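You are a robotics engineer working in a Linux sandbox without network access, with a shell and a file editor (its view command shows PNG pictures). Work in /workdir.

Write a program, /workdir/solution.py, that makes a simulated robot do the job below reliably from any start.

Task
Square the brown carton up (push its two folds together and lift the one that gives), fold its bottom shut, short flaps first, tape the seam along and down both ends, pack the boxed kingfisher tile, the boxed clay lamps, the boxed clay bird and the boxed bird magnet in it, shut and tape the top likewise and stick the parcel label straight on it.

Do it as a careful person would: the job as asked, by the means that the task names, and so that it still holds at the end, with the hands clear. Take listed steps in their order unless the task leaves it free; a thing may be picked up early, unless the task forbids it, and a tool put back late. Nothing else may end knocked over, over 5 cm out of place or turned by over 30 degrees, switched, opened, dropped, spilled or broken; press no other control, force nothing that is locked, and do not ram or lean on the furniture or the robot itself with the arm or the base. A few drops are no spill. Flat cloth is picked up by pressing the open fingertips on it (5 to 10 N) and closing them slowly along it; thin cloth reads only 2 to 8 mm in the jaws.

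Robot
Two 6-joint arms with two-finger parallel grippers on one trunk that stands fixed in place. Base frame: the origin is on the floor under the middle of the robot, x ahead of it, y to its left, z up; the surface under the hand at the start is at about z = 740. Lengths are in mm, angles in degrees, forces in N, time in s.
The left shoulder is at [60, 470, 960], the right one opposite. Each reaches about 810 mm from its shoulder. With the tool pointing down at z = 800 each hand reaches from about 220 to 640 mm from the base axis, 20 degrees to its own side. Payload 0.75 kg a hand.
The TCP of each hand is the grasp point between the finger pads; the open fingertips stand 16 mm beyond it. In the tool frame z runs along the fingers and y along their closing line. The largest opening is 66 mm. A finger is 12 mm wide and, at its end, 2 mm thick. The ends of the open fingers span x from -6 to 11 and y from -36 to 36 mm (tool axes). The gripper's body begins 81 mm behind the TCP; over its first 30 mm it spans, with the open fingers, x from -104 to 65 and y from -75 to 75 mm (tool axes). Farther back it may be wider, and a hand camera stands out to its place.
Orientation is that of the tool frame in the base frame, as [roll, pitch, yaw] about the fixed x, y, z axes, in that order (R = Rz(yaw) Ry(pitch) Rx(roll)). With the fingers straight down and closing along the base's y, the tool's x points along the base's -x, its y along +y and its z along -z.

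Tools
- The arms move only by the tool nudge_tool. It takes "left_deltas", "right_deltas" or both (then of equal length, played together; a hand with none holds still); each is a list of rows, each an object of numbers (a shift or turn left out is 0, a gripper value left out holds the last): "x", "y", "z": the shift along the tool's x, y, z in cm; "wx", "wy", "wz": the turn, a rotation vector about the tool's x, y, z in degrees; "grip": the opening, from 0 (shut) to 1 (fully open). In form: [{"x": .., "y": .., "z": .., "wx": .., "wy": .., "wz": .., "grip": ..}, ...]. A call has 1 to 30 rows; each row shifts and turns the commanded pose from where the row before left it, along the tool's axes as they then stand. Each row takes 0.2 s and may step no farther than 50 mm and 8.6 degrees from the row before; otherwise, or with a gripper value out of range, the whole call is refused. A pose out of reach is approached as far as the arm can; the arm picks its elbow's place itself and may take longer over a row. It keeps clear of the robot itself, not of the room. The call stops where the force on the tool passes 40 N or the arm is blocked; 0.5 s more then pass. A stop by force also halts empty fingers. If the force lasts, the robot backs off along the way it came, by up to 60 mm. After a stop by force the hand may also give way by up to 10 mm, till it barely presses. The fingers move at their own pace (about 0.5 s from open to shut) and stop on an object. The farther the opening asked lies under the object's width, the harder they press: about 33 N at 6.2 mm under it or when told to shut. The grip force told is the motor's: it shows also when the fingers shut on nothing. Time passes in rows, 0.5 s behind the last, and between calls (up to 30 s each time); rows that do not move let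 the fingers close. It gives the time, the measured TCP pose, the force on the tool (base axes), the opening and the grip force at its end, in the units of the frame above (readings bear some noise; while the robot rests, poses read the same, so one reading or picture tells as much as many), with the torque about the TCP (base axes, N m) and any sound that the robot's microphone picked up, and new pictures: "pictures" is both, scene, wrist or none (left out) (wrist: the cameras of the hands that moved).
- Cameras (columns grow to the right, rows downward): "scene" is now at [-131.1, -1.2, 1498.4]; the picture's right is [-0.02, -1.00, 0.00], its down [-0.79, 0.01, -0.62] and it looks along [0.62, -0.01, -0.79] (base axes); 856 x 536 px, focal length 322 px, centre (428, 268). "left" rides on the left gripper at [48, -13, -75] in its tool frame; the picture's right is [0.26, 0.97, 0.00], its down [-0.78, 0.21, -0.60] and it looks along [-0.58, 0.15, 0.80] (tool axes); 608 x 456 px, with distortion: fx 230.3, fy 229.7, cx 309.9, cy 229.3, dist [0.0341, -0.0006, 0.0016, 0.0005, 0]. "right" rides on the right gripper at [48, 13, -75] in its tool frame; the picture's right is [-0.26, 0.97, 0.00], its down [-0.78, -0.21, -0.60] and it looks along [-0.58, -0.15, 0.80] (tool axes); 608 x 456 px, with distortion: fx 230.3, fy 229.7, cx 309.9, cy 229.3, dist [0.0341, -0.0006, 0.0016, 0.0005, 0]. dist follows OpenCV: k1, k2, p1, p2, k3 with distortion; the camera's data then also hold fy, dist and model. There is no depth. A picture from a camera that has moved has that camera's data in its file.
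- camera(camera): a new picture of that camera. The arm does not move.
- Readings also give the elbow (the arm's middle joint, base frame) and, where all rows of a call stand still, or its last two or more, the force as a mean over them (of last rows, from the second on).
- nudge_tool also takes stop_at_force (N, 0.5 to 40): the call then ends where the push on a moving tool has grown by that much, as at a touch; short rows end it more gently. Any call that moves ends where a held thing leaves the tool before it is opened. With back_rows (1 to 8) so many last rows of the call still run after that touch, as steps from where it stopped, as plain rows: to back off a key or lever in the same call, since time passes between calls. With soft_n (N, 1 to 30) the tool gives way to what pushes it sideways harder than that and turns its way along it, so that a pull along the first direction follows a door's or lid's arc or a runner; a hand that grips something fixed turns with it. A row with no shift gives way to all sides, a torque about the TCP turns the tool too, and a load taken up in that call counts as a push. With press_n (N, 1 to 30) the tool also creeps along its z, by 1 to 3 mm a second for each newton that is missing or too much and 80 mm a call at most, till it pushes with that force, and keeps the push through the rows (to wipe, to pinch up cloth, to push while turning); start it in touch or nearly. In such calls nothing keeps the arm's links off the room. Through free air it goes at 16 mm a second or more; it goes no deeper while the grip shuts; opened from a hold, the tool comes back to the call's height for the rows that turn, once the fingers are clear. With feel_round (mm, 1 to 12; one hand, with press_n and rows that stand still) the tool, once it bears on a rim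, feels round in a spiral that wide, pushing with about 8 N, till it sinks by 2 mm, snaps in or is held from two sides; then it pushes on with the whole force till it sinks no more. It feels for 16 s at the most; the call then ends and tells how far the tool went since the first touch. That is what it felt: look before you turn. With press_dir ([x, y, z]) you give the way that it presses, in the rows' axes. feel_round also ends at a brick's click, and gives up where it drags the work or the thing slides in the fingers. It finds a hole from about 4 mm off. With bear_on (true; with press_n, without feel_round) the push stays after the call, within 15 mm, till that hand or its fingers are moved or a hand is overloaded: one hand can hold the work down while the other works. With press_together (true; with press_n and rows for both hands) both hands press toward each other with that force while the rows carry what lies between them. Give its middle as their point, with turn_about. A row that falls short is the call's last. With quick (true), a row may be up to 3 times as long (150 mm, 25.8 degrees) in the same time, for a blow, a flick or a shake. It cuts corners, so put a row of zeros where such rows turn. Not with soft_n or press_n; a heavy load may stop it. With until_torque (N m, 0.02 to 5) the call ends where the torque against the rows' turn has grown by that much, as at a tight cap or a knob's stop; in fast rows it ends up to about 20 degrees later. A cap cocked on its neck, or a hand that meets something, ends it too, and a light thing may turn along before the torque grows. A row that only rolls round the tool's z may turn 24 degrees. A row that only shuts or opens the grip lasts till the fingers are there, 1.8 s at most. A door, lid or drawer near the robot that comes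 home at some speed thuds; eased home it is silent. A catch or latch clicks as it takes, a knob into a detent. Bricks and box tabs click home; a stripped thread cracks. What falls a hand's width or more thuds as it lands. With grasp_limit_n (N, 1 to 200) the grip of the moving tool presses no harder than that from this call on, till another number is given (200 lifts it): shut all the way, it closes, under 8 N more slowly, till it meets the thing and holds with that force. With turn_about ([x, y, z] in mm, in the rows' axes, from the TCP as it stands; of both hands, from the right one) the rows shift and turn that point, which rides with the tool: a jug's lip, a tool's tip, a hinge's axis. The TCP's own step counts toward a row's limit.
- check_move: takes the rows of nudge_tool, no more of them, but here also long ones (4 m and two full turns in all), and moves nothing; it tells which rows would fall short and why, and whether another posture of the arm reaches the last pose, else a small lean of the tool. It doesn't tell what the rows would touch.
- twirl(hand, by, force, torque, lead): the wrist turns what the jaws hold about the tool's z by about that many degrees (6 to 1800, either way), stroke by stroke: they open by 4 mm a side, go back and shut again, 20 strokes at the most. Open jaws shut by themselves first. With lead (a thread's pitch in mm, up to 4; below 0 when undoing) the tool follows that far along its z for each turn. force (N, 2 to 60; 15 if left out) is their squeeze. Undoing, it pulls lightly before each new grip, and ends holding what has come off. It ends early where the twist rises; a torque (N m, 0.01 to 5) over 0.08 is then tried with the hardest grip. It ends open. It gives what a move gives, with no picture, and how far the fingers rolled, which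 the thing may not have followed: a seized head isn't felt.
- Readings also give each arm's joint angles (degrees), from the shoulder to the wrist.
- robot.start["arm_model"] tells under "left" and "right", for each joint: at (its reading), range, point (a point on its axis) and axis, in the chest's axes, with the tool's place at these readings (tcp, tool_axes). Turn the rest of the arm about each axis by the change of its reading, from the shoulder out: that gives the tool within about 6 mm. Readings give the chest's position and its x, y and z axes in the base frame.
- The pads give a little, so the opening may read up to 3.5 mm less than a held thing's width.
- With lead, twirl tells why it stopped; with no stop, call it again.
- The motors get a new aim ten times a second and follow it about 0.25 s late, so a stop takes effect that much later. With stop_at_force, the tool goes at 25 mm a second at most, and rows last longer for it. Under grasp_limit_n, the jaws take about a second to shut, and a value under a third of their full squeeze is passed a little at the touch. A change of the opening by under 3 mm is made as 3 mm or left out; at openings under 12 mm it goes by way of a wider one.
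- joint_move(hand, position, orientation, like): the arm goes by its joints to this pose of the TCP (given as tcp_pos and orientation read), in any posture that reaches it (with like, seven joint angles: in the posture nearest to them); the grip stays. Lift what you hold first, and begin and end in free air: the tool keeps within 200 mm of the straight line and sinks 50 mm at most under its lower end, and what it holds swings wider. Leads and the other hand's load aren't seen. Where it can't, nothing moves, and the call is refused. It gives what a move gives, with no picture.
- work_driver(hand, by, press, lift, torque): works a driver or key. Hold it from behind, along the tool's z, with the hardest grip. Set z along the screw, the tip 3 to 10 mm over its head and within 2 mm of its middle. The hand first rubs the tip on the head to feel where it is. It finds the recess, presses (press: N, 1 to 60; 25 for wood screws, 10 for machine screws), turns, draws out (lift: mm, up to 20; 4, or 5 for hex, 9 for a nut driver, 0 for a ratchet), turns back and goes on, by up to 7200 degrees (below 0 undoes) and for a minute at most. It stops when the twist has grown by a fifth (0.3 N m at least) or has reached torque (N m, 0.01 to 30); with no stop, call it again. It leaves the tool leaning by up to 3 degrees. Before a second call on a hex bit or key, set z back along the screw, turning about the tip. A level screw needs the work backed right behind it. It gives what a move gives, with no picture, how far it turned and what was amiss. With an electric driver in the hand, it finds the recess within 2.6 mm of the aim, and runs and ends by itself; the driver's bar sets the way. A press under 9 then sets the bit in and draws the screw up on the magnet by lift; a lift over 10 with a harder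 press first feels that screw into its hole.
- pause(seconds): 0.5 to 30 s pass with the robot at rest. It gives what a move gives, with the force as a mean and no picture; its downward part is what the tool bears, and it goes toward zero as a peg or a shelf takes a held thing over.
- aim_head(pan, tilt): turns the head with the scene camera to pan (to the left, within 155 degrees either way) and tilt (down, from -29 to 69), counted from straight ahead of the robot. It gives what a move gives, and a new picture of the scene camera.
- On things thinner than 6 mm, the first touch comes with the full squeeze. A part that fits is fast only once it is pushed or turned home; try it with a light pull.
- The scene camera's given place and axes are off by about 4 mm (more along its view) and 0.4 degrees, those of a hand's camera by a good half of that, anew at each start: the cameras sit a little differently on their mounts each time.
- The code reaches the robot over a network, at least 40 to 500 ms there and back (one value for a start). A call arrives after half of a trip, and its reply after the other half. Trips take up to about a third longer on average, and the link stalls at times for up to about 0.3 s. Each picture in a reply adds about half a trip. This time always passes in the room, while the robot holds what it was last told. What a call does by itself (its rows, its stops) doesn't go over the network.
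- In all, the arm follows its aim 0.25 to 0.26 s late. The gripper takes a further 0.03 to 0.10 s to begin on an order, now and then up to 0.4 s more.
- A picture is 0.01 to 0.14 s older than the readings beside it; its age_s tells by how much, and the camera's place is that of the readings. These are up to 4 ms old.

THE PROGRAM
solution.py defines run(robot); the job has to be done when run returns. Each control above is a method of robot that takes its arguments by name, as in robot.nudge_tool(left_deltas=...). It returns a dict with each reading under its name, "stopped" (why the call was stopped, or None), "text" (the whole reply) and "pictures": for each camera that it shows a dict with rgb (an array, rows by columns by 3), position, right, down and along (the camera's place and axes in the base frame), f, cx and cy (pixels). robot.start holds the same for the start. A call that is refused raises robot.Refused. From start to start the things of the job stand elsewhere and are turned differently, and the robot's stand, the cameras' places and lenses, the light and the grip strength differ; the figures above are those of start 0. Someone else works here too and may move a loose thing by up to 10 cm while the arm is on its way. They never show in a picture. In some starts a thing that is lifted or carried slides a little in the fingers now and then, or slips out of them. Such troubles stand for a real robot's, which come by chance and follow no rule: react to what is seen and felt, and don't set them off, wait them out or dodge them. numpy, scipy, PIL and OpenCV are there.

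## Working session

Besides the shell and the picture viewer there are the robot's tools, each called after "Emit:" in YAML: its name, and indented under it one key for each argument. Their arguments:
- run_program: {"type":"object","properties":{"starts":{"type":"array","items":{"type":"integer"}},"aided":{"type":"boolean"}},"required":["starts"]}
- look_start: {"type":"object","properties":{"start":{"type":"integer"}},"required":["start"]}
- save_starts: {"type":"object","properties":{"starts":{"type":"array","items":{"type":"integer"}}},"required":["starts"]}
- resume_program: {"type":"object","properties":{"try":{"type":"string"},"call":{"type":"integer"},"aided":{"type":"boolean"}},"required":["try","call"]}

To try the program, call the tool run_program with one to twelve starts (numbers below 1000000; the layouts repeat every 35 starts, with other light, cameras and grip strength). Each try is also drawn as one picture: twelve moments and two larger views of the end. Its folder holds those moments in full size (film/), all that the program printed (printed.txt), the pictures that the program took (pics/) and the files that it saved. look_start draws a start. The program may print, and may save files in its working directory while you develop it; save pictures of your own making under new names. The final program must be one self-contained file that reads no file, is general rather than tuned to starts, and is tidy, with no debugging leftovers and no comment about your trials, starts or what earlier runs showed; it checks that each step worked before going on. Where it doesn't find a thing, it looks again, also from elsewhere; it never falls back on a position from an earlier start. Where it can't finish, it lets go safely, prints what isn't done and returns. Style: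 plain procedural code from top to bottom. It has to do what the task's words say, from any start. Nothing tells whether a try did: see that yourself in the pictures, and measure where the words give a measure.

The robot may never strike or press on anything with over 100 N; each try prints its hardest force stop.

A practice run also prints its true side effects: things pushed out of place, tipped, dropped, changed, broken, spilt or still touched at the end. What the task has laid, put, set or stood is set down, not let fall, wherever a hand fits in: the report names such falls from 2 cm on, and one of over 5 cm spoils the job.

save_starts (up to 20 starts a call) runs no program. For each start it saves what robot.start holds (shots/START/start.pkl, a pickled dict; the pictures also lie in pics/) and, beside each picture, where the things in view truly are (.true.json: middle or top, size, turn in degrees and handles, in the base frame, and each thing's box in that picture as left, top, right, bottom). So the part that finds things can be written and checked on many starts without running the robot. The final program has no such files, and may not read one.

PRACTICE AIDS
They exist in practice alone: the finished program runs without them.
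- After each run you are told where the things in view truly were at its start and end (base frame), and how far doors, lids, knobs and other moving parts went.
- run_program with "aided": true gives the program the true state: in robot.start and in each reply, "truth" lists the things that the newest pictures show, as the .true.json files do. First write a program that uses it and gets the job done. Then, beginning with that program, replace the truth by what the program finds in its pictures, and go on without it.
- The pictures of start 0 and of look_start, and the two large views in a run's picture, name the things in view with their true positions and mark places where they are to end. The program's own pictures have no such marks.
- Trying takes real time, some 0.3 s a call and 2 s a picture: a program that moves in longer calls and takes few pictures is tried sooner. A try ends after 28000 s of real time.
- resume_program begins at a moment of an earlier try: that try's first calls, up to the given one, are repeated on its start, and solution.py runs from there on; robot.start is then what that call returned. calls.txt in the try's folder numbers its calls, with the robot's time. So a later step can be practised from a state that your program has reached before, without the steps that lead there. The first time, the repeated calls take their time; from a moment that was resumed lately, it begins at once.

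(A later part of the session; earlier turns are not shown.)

View /workdir/tmp/a.png

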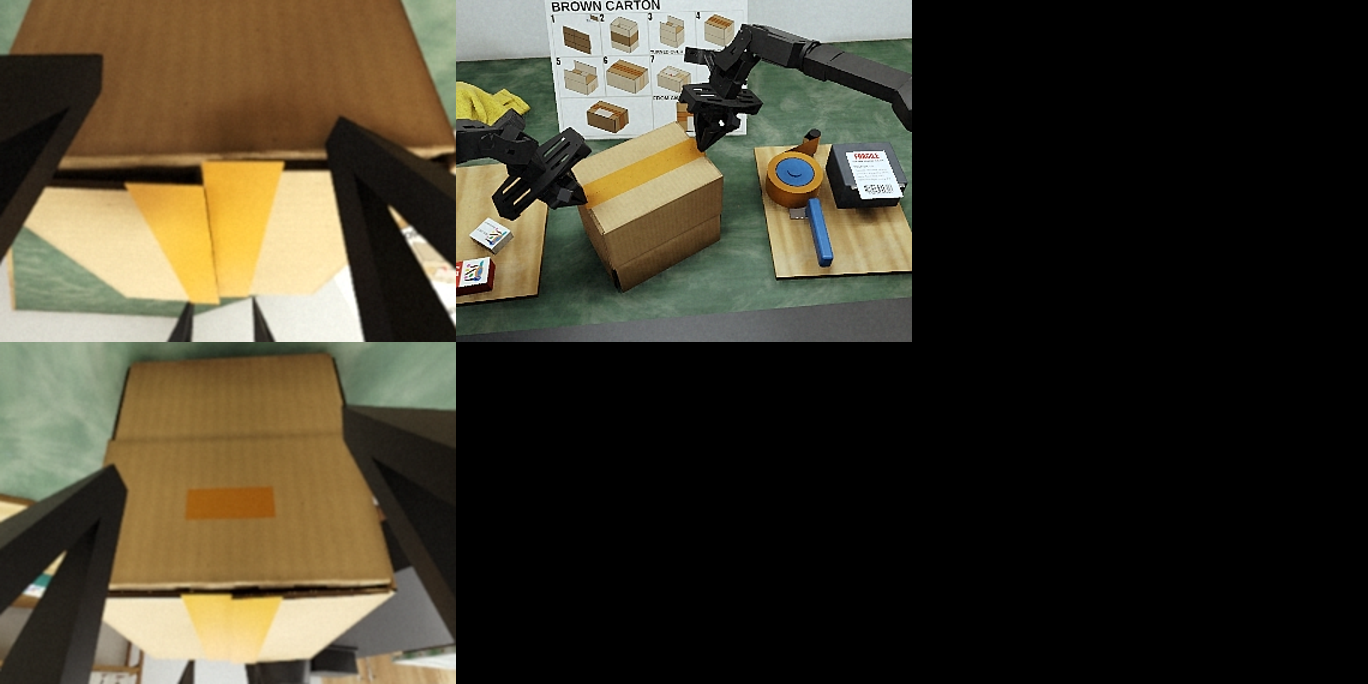

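```bash
cd /workdir && ls && ls runs | tail -10
```

```text
dev
pics
runs
shots
solution.py
src
start0
state
tmp
047_start1
048_start1
049_start1
050_start1
051_start1
052_start1
053_start1
054_start1
055_start1
056_start1
```

```bash
cd /workdir && cat src/a_core.py
```

```text
"""Square up a flat carton, tape its bottom, pack four boxed goods, tape its top and label it.

Lengths are in mm, angles in degrees, forces in N. A pose is (position, rotation matrix).
"""
from types import SimpleNamespace

import cv2
import numpy as np
import scipy.sparse as sparse
from scipy.optimize import least_squares, minimize
from scipy.sparse.csgraph import connected_components
from scipy.spatial.transform import Rotation

X, Y, Z = np.eye(3)
HANDS = ("left", "right")
TABLE = 740.0
NOW = SimpleNamespace()  # the robot, its newest readings and what is known of the scene
ARM = {}                 # per hand: calibration, aim and command


class Failed(Exception):
    """A step did not work and could not be mended."""


# ---------------------------------------------------------------- geometry

def unit(v):
    v = np.asarray(v, float)
    return v / np.linalg.norm(v)


def cross(a, b):
    return np.array([a[1] * b[2] - a[2] * b[1], a[2] * b[0] - a[0] * b[2], a[0] * b[1] - a[1] * b[0]])


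def sin(a):
    return np.sin(np.radians(a))


def cos(a):
    return np.cos(np.radians(a))


def wrap(a, period=360):
    return (a + period / 2) % period - period / 2


def azimuth(v):
    return np.degrees(np.arctan2(v[1], v[0]))


def rot_y(a):
    c, s = cos(a), sin(a)
    return np.array([[c, 0, s], [0, 1, 0], [-s, 0, c]])


def rot_z(a):
    c, s = cos(a), sin(a)
    return np.array([[c, -s, 0], [s, c, 0], [0, 0, 1]])


def turn(vector):
    return Rotation.from_rotvec(vector, degrees=True).as_matrix()


def turn_of(matrix):
    return Rotation.from_matrix(matrix).as_rotvec(degrees=True)


def tool(along, x=None, y=None):
    """The tool's rotation with its fingers along a direction and its x or y near another."""
    z = unit(along)
    y = cross(z, x) if y is None else np.asarray(y, float)
    y = unit(y - z * (y @ z))
    return np.column_stack([cross(y, z), y, z])


def at(point, rotation, own):
    """The pose that brings the tool's point `own` to `point`."""
    return np.asarray(point, float) - rotation @ own, rotation


# ---------------------------------------------------------------- the arms

SHOULDER = {"left": np.array([60.0, 470, 960]), "right": np.array([60.0, -470, 960])}
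MIRROR = {"left": -1, "right": 1}
UPPER_ARM, ELBOW_SET, FOREARM, WRIST_TO_TCP = 305.85, 11.23, 300.0, 199.7
JOINT_LOW = np.array([-175, -104, 18, -175, -105, -175.0])
JOINT_HIGH = np.array([175, 70, 178, 175, 126, 175.0])
FRICTION = np.array([0.12, 0.5, 0.1, 0.13, 0.12, 0.15])  # lag of each joint, degrees
FRICTION_PER_LOAD = 0.075                                # further lag per N m
SAG = np.array([0, 0.17, 0.09, 0.5, 0.25, 0])            # degrees per N m of the arm's weight
GIVE = np.array([0.35, 0.235, 0.155, 0.85, 0.45, 1.5])   # degrees per N m of outer load
TIP = np.array([0, 0, 16.0])                             # between the fingertips, tool axes


def links(hand, q):
    """TCP pose, elbow, wrist centre and joint axes for joint angles q."""
    s = MIRROR[hand]
    base = rot_z(s * q[0])
    elbow = SHOULDER[hand] + base @ rot_y(q[1] + ELBOW_SET)[:, 2] * UPPER_ARM
    fore = base @ rot_y(q[1] + q[2])
    wrist = elbow + fore[:, 2] * FOREARM
    rolled = fore @ rot_z(s * q[3])
    rotation = rolled @ rot_y(q[4]) @ rot_z(s * q[5])
    axes = np.array([s * Z, base[:, 1], base[:, 1], s * fore[:, 2], rolled[:, 1], s * rotation[:, 2]])
    return wrist + rotation[:, 2] * WRIST_TO_TCP, rotation, elbow, wrist, axes


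def forward(hand, q):
    return links(hand, q)[:2]


def inverse(hand, pose):
    """Both wrist postures that reach the pose; none if it is too far."""
    s = MIRROR[hand]
    w = pose[0] - pose[1][:, 2] * WRIST_TO_TCP - SHOULDER[hand]
    c = (w @ w - UPPER_ARM ** 2 - FOREARM ** 2) / (2 * UPPER_ARM * FOREARM)
    if abs(c) > 1:
        return []
    bend = np.degrees(np.arccos(c))
    lean = np.degrees(np.arctan2(np.hypot(w[0], w[1]), w[2]) - np.arctan2(FOREARM * sin(bend), UPPER_ARM + FOREARM * c))
    m = (rot_z(azimuth(w)) @ rot_y(lean + bend)).T @ pose[1]
    q4, q5, q6 = azimuth(m[:, 2]), np.degrees(np.arccos(np.clip(m[2, 2], -1, 1))), azimuth([-m[2, 0], m[2, 1]])
    arm = [s * azimuth(w), lean - ELBOW_SET, bend + ELBOW_SET]
    return [np.array(arm + [s * q4, q5, s * q6]), np.array(arm + [s * wrap(q4 + 180), -q5, s * wrap(q6 + 180)])]


def nearest(hand, pose, near):
    options = [near + wrap(q - near) for q in inverse(hand, pose)]
    return min(options, key=lambda q: np.abs(q - near).sum(), default=None)


def margin(q):
    return -99 if q is None else np.minimum(q - JOINT_LOW, JOINT_HIGH - q).min()


def command_for(hand, q, way, push):
    """The pose to ask for so that the soft joints come to q while the tool exerts `push`."""
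    arm = ARM[hand]
    p, rotation, elbow, wrist, axes = links(hand, q)
    pivots = np.array([SHOULDER[hand], SHOULDER[hand], elbow, wrist, wrist, wrist])

    def torque(point, force):
        return (np.cross(point - pivots, force) * axes).sum(1) / 1000

    weight = (torque((SHOULDER[hand] + elbow) / 2, -7.85 * Z) * (np.arange(6) < 2)
              + torque((elbow + wrist) / 2, -7.85 * Z) * (np.arange(6) < 3)
              + torque(wrist + 90 * rotation[:, 2], -8.8 * Z))
    outer = torque(p + rotation @ arm.load_at, -arm.load * Z) + torque(p + rotation @ arm.push_at, -push)
    lag = way * (FRICTION + FRICTION_PER_LOAD * np.abs(weight + outer))
    return q - arm.offset + lag - SAG * weight - GIVE * outer + arm.trim


def call(name, **arguments):
    reply = getattr(NOW.robot, name)(**arguments)
    NOW.read = {key: value for key, value in NOW.read.items() if "mean" not in key}
    NOW.read.update({key: value for key, value in reply.items() if key != "pictures"})
    return reply


def joints_read(hand):
    return np.delete(np.array(NOW.read[hand + "_joint angles"], float), 2)


def pose_read(hand):
    rotation = Rotation.from_euler("xyz", NOW.read[hand + "_orientation"], degrees=True).as_matrix()
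    return np.array(NOW.read[hand + "_tcp_pos"], float), rotation


def joints(hand):
    """The true joint angles, refined by the finer pose reading."""
    rough = joints_read(hand)
    fine = nearest(hand, pose_read(hand), rough)
    if fine is None or np.abs(fine - rough).max() > 0.5:
        fine = rough
    return fine + ARM[hand].offset


def where(hand, own=None):
    """The true pose of the tool, or the true place of one of its points."""
    p, rotation = forward(hand, joints(hand))
    return (p, rotation) if own is None else p + rotation @ own


def aim(hand):
    return forward(hand, ARM[hand].q)


def shifted(hand, by):
    p, rotation = aim(hand)
    return p + by, rotation


def force(hand):
    return np.array(NOW.read.get(hand + "_mean force") or NOW.read[hand + "_contact_force"], float)


def opening(hand):
    return NOW.read[hand + "_grip_width"]


def rebase(hand):
    """Take the place where the hand is as its aim and command, as the robot does after a stop."""
    arm = ARM[hand]
    arm.q, arm.command = joints(hand), pose_read(hand)
    arm.way, arm.trim, arm.push, arm.adrift = np.zeros(6), np.zeros(6), np.zeros(3), True


def play(paths, grip=None, push=None, rest=2, **options):
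    """Run the hands along equally long lists of joint angles. True unless the robot stopped them."""
    commands = {}
    for hand, path in paths.items():
        arm = ARM[hand]
        before, after = arm.push, np.asarray((push or {}).get(hand, arm.push), float)
        commands[hand] = [arm.command]
        for k, q in enumerate(path):
            step = q - arm.q
            arm.way = np.clip(arm.way + step / 0.1, -1, 1)
            arm.trim = arm.trim * np.exp(-np.abs(step) / 12)
            arm.q, arm.push = q, before + (after - before) * (k + 1) / len(path)
            commands[hand].append(forward(hand, command_for(hand, q, arm.way, arm.push)))
        arm.command = commands[hand][-1]
    rows = {hand: [] for hand in paths}
    for k in range(len(commands[hand]) - 1):
        steps = {h: (c[k][1].T @ (c[k + 1][0] - c[k][0]), turn_of(c[k][1].T @ c[k + 1][1])) for h, c in commands.items()}
        parts = 1 + int(max(max(np.linalg.norm(s) / 49, np.linalg.norm(w) / 8.5) for s, w in steps.values()))
        for h, (s, w) in steps.items():
            for i in range(parts):
                values = np.r_[turn(w * i / parts).T @ s / parts / 10, w / parts]
                rows[h].append(dict(zip(("x", "y", "z", "wx", "wy", "wz"), map(float, values))))
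    for hand in rows:
        rows[hand] += [{} for _ in range(rest)]
        if grip and hand in grip:
            rows[hand][0]["grip"] = float(np.clip(grip[hand] / 66, 0, 1))
    for first in range(0, len(rows[hand]), 30):
        reply = call("nudge_tool", **{h + "_deltas": r[first:first + 30] for h, r in rows.items()}, **options)
        NOW.stop = reply["stopped"] or ("short" if "out of reach" in reply["text"] else None)
        if NOW.stop:
            for h in paths:
                rebase(h)
            return False
    return True


def trace(routes, speed, spin, starts=None):
    """Joint paths that lead the hands together on straight lines through their poses; None if out of reach."""
    routes = {h: r if isinstance(r, list) else [r] for h, r in routes.items()}
    paths = {h: [starts[h] if starts else ARM[h].q] for h in routes}
    for k in range(max(map(len, routes.values()))):
        legs = {}
        for h, route in routes.items():
            (p, rotation), goal = forward(h, paths[h][-1]), route[min(k, len(route) - 1)]
            legs[h] = p, rotation, goal[0] - p, turn_of(rotation.T @ goal[1])
        count = max(1, int(np.ceil(5 * max(max(np.linalg.norm(s) / speed, np.linalg.norm(w) / spin) for _, _, s, w in legs.values()) - 0.05)))
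        for h, (p, rotation, s, w) in legs.items():
            for share in np.arange(1, count + 1) / count:
                q = nearest(h, (p + s * share, rotation @ turn(w * share)), paths[h][-1])
                if margin(q) < min(0, margin(paths[h][0])):
                    return None
                paths[h].append(q)
    return {h: path[1:] for h, path in paths.items()}


def go(left=None, right=None, speed=150, spin=35, **options):
    """Move along straight lines through a pose or a list of poses for each hand."""
    paths = trace({h: r for h, r in zip(HANDS, (left, right)) if r is not None}, speed, spin)
    if paths is None:
        raise Failed("a pose is out of reach")
    return play(paths, **options)


def posture(hand, pose):
    """The joint angles for a pose, with the forearm rolled least; None if out of reach."""
    return min((q for q in inverse(hand, pose) if margin(q) > 2), key=lambda q: abs(q[3]), default=None)


def room(hand, poses):
    """The degrees left to joint limits and to a straight wrist on the way through poses, and the first joint angles."""
    found = [(-99, None)]
    for first in inverse(hand, poses[0]):
        path = trace({hand: list(poses)}, 200, 60, {hand: first})
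        if path:
            found.append((min(min(margin(q), abs(q[4])) for q in path[hand]) - abs(first[3]) / 1000, first))
    return max(found, key=lambda item: item[0])


def roomiest(hand, options, route, enough=22):
    """The first option whose route has room enough, else the best one, with the joint angles to begin at."""
    best = (3, None, None)
    for option in options:
        spare, first = room(hand, route(option))
        if spare > best[0]:
            best = spare, option, first
        if spare >= enough:
            break
    if best[2] is None:
        raise Failed("a pose is out of reach")
    return best[1:]


def swing(left=None, right=None, **options):
    """Move by the joints, through free air, to a pose or to joint angles for each hand."""
    goals = {h: posture(h, g) if isinstance(g, tuple) else g for h, g in zip(HANDS, (left, right)) if g is not None}
    if any(q is None for q in goals.values()):
        raise Failed("a pose is out of reach")
    count = 1
    for h, q in goals.items():
        if ARM[h].adrift:
            anchor(h, ARM[h].q)
        poses = [forward(h, ARM[h].q + (q - ARM[h].q) * share) for share in np.linspace(0, 1, 9)]
        for a, b in zip(poses, poses[1:]):
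            count = max(count, 8 * np.linalg.norm(a[0] - b[0]) / 44, 8 * np.linalg.norm(turn_of(a[1].T @ b[1])) / 8)
        count = max(count, np.abs(q - ARM[h].q).max() / 11)
    shares = np.linspace(0, 1, int(np.ceil(count)) + 1)[1:]
    done = play({h: [ARM[h].q + (q - ARM[h].q) * share for share in shares] for h, q in goals.items()}, **options)
    if not done and NOW.stop != "short":
        raise Failed("a hand met something on its way")
    for h, q in goals.items():
        if not done or np.abs(joints(h) - q).max() > 12:
            anchor(h, q)


def miss(hand, own=TIP):
    """How far a point of the tool lies from its aim."""
    p, rotation = aim(hand)
    return where(hand, own) - p - rotation @ own


def settle(*hands, within=1.0, own=TIP, tries=3):
    """In free air, trim the commands till the tools are at their aims."""
    for _ in range(tries):
        off = [h for h in hands if np.linalg.norm(miss(h, own)) > within and np.linalg.norm(force(h)) < 13]
        if not off:
            break
        for hand in off:
            arm = ARM[hand]
            rest = np.clip(arm.q - joints(hand), -1.5, 1.5)
            matters = np.abs(rest) > 0.06
            arm.way = np.where(matters, np.sign(rest), arm.way)
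            arm.trim = arm.trim + rest * matters * 0.9
        play({h: [ARM[h].q] for h in off}, rest=1)


def jaws(limit=200, **widths):
    """Open or shut the grippers to so many mm, pressing no harder than the limit."""
    rows = {h + "_deltas": [{"grip": float(np.clip(w / 66, 0, 1))}, {}] for h, w in widths.items()}
    call("nudge_tool", grasp_limit_n=limit, **rows)


def anchor(hand, q):
    """Send the arm to joint angles by an absolute command, so that the command is known exactly."""
    arm = ARM[hand]
    arm.way = np.where(np.abs(q - arm.q) > 0.3, np.sign(q - arm.q), arm.way)
    arm.q, arm.trim, arm.push, arm.adrift = q, np.zeros(6), np.zeros(3), False
    asked = command_for(hand, q, arm.way, arm.push)
    arm.command = forward(hand, asked)
    angles = Rotation.from_matrix(arm.command[1]).as_euler("xyz", degrees=True)
    reply = call("joint_move", hand=hand, position=arm.command[0].tolist(), orientation=angles.tolist(),
                 like=np.insert(asked, 2, 0).tolist())
    if reply["stopped"]:
        rebase(hand)


def wake(robot):
    NOW.robot, NOW.read = robot, {key: value for key, value in robot.start.items() if key != "pictures"}
    for hand in HANDS:
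        ARM[hand] = SimpleNamespace(offset=np.zeros(6), load=0.0, load_at=np.zeros(3), push_at=TIP)
        rebase(hand)
```

```bash
cd /workdir && cat dev/h.py dev/col.py dev/e1.py dev/e2.py
```

```text
# dev harness: loads src/*.py into this namespace, logs calls, saves state for resume
import glob as _g, pickle, os, sys, time, copy
for _f in sorted(_g.glob('/workdir/src/*.py')): exec(compile(open(_f).read(),_f,'exec'))
np.set_printoptions(precision=1,suppress=True,linewidth=220)
_call=call;_play=play
VERB=[True]
def _save():
    d={k:v for k,v in NOW.__dict__.items() if k!='robot'}
    with open('states.pkl','ab') as f: pickle.dump((NOW.n,d,ARM),f)
def call(name,**k):
    r=_call(name,**k);NOW.n+=1
    for t in r.get('truth',[]) or []: NOW.T[t['name']]=t
    NOW.read.pop('truth',None)
    if 'out of reach' in r['text']: print('%3d'%NOW.n,'SHORT',[l for l in r['text'].split('\n') if 'out of reach' in l])
    if r.get('stopped'): print('%3d'%NOW.n,'STOPPED',r['stopped'][:150])
    if name!='nudge_tool': _save()
    return r
def play(paths,**k):
    ok=_play(paths,**k);_save()
    if VERB[0]: print('%3d'%NOW.n,' | '.join('%s tip %s miss %s F %s g %.1f'%(h[0],where(h,ARM[h].push_at),miss(h,ARM[h].push_at),force(h),opening(h)) for h in paths))
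    return ok
_jaws=jaws
def jaws(*a,**k):
    _jaws(*a,**k);_save();print('%3d'%NOW.n,'jaws',{h:(opening(h),NOW.read[h+'_finger_force']) for h in HANDS if h in k})
def begin(robot,resume=None):
    wake(robot);NOW.n=0;NOW.T={t['name']:t for t in robot.start.get('truth',[]) or []}
    NOW.read.pop('truth',None);NOW.read.pop('arm_model',None)
    if resume:
        f=open('/workdir/runs/%s/states.pkl'%resume[0],'rb');got=None
        try:
            while True:
                d=pickle.load(f)
                if d[0]==resume[1]: got=d
        except EOFError: pass
        NOW.__dict__.update(got[1]);ARM.update(got[2]);_save()
        for a in ARM.values(): a.__dict__.setdefault('adrift',False)
def ck(name=''):
    _save();print('== CK',NOW.n,name,'t',NOW.read['time'])
def peek(cam='scene'):
    r=call('camera',camera=cam);T=r.get('truth',[]) or []
    sh=lambda n:n.replace('brown carton ','').replace(' bottom flap','B').replace(' top flap','T').replace('front','f').replace('back','b').replace('left','l').replace('right','r').replace(' wall','W')
    print('%3d'%NOW.n,'LOOK',cam[0],' '.join('%s=%g'%(sh(t['name']),t['now']) for t in sorted(T,key=lambda t:t['name']) if 'now' in t and abs(t['now'])>0.5),*['C %s yaw %g tilt %g'%(np.array(t['centre']).astype(int),t['yaw'],t['tilt']) for t in T if t['name']=='brown carton'])
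    return r['pictures'][cam]
def known(st):
    off={1:([-.17,-.18,.33,.58,-.76,-2.51],[-.28,.16,-.02,.76,-.75,1.62]),7:([.23,-.41,.49,.01,-2.1,-2.93],[-.73,.25,-.22,1.34,-.15,-.79])}[st]
    for h,o in zip(HANDS,off): ARM[h].offset=np.array(o);rebase(h)
# offline collision helpers (needs core in namespace)
def hand_boxes(h,w):
    B=[]
    for s in(-1,1):
        for z1,z0 in((16,8),(8,-2),(-2,-14),(-14,-28),(-28,-45),(-45,-81)):
            d=16-(z0+z1)/2;hx=min(6+d*21/73,27);yi=w/2+d*.05;yo=w/2+min(2+d*23/61,25)
            B.append(([0,s*(yi+yo)/2,(z0+z1)/2],[hx,(yo-yi)/2,(z1-z0)/2]))
    B+=[([-5,0,-95.5],[30,75,14.5]),([-85,0,-122],[25,22,23]),([-45,0,-120],[20,15,15]),([52,13*MIRROR[h],-87],[13,15,13]),([0,0,-170],[35,35,62])]
    return np.array([b[0] for b in B],float),np.array([b[1] for b in B],float)
def clear(h,pose,w,pts,skip=0):
    c,s=hand_boxes(h,w)
    if skip: k=c[:,2]<16-skip;c,s=c[k],s[k]
    q=(pts-pose[0])@pose[1];d=np.abs(q[:,None]-c)-s
    return (np.linalg.norm(np.maximum(d,0),axis=2)+np.minimum(d.max(2),0)).min()
def hand_pts(h,pose,w):
    c,s=hand_boxes(h,w);g=np.array([[a,b,d] for a in(-1,0,1) for b in(-1,-.5,0,.5,1) for d in(-1,0,1)])
    return (c[:,None]+s[:,None]*g).reshape(-1,3)@pose[1].T+pose[0]
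def plate(o,a,b,step=8):
    A=np.linspace(0,1,int(np.linalg.norm(a)/step)+2);Bq=np.linspace(0,1,int(np.linalg.norm(b)/step)+2)
    return (o+A[:,None,None]*a+Bq[None,:,None]*b).reshape(-1,3)
def carton_pts(C,e,short=None,long=None,walls=True):
    # C: centre at long-hinge height; flap angles 0 = upright, 90 = shut
    m=cross(Z,e);P=[]
    for o,t,half,wd,a,dz in((e,m,107,75,short,-4),(-e,m,107,75,short,-4),(m,e,77,105,long,0),(-m,e,77,105,long,0)):
        if walls: P.append(plate(C+o*half-t*wd+Z*dz,2*wd*t,-Z*97))
        if a is not None: P.append(plate(C+o*half-t*(wd-3)+Z*dz,2*(wd-3)*t,76*(Z*cos(a)-o*sin(a))))
    return np.vstack(P)
def lean(az,tilt,roll=0):
    o=rot_z(az)@X
    return tool(-o*sin(tilt)-Z*cos(tilt),x=o*cos(tilt)-Z*sin(tilt))@rot_z(roll)
def reach(h,pose):
    return np.linalg.norm(pose[0]-pose[1][:,2]*WRIST_TO_TCP-SHOULDER[h])
exec(open('/workdir/dev/h.py').read());exec(open('/workdir/dev/col.py').read())
def frame():
    T=NOW.T;g=lambda s:np.array(T['brown carton '+s]['pivot'])
    l,r=g('left bottom flap'),g('right bottom flap');return (l+r)/2,unit((r-l)*[1,1,0])
def gun_true(show=True):
    # gun axes (u,v,g) and roller in the tool frame, from truth
    T=NOW.T['blue tape gun'];p,R=where('right');c=np.array(T['centre']);hd=np.array(T['handles'][0])
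    s=NOW.gunflip if hasattr(NOW,'gunflip') else 1
    v=R[:,1]*s;w=c-hd;u=unit(w-v*(w@v));G=np.column_stack([u,v,cross(u,v)])
    Gt=R.T@G;roller=R.T@(c+G@[141.5,-50.5,0]-p)
    if show: print('   gun phi %.1f w.v %.1f |w| %.1f roller'%(np.degrees(np.arcsin(Gt[2,0])),w@v,np.linalg.norm(w)),roller,'world',p+R@roller,'tilt',T['tilt'])
    return Gt,roller
def gun(P,d,lean_):
    t=cross(d,Z);G=turn(-t*lean_)@np.column_stack([-Z,-d,-t]);return at(P,G@NOW.Gt.T,NOW.roller)
exec(open('/workdir/dev/e1.py').read())
CORNER=np.array([-6,0,16.])
def clasp_poses(C,e,b,tau=35,out=0):
    m=cross(Z,e);l=Z*cos(b)+m*sin(b);P=[]
    for h in HANDS:
        o=e*MIRROR[h];P.append(at(C+o*(106.75+out),tool(-(l*cos(tau)+o*sin(tau)),x=o),CORNER))
    return P
GT=np.diag([1,-1,-1.])
GRIP=np.array([-38,-17,0.])
def gun_hand(c,G):   # hand pose for gun frame at centre c (c at TCP height)
    return c+G@GRIP,G@GT.T
def gun_raised(c,yaw,s):
    G0=rot_z(yaw);piv=np.array([141.5,-58,-20.])
    G=G0@rot_y(32*min(1,s*1.6))@turn(X*58*max(0,(s-.25)/.75))
    pts=np.array([[141.5+12*cos(a),-50.5+12*sin(a),g] for a in range(-120,61,10) for g in(-20,36)])
    p=c+G0@piv-G@piv;p[2]=c[2]-20-(pts@G.T)[:,2].min()
    return gun_hand(p,G)
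def gun_true(show=True):
    T=NOW.T['blue tape gun'];p,R=where('right');c=R.T@(np.array(T['centre'])-p);hd=R.T@(np.array(T['handles'][0])-p)
    w=c-hd;phi=np.degrees(np.arctan2(w[2],w[0]));tw=np.degrees(np.arcsin(-w[1]/np.linalg.norm(w))-np.arcsin(17/95))
    if show: print('   gun c',c,'hd',hd,'phi %.1f twist %.1f'%(phi,tw))
def gun_raised(c,yaw,s,slide=0,twist=10,pitch=52):
    G0=rot_z(yaw);piv=np.array([152,-50.5,-20.])
    G=rot_z(yaw-twist*s)@rot_y(pitch*s)
    return gun_hand(c+G0@(piv-X*slide*s*s)-G@piv,G)
def centre():
    T=NOW.T;g=lambda s:np.array(T['brown carton'+s]['centre']);return (g('')+g(' back wall'))/2
ROLLER=GT@(np.array([141.5,-50.5,9])-GRIP)
def gun(P,d,l):
    t=cross(d,Z);G=turn(-t*l)@np.column_stack([-Z,-d,-t]);return at(P,G@GT.T,ROLLER)
def held(p,yaw,pitch): return np.asarray(p,float),rot_z(yaw)@rot_y(pitch)@GT.T
def gun_true(show=True):
    T=NOW.T['blue tape gun'];p,R=where('right');c=R.T@(np.array(T['centre'])-p);hd=R.T@(np.array(T['handles'][0])-p)
    w=c-hd;phi=np.degrees(np.arctan2(w[2],w[0]));tw=np.degrees(np.arcsin(-w[1]/np.linalg.norm(w))-np.arcsin(17/95))
    Gt=rot_y(-phi)@rot_z(-tw)@GT
    ro=c+Gt@[141.5,-50.5,0]
    if show: print('   gun c',c,'phi %.1f twist %.1f'%(phi,tw),'roller',ro,'world',p+R@ro,'q',joints('right').round())
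    return Gt,ro
def fit():
    NOW.Gt,NOW.roller=gun_true(False);ARM['right'].push_at=NOW.roller
def gun(P,d,l):
    t=cross(d,Z);G=turn(-t*l)@np.column_stack([-Z,-d,-t]);return at(P,G@getattr(NOW,'Gt',GT).T,getattr(NOW,'roller',ROLLER))
def model(phi,u=-38,g=0):
    Gt=rot_y(-phi)@GT;return Gt,Gt@(np.array([141.5,-50.5,9])-[u,-17,g])
def backs(C,e,b=0,out=0,tau=25):
    r=[]
    for h in HANDS:
        o=e*MIRROR[h];s=MIRROR[h]
        r.append(at(C+o*(106.75+out),turn(e*b)@lean(azimuth(o),tau,90*s),np.array([0,2*s,16.])))
    return r
def heldg(p,yaw,pitch): return np.asarray(p,float),rot_z(yaw)@rot_y(pitch)@NOW.Gt.T
def view(h,target,az,tilt,dist,roll=0):
    # hand pose whose camera looks at target from azimuth az, tilt from vertical
    s=MIRROR[h];look=unit([-.58,-.15*s,.8]);dn=unit([-.78,-.21*s,-.6]);Cm=tool(look,y=dn)
    o=rot_z(az)@X;z=-o*sin(tilt)-Z*cos(tilt);Rc=tool(z,y=-o*cos(tilt)+Z*sin(tilt))@rot_z(roll)
    return at(target-z*dist,Rc@Cm.T,np.array([48,13*s,-75.]))
```

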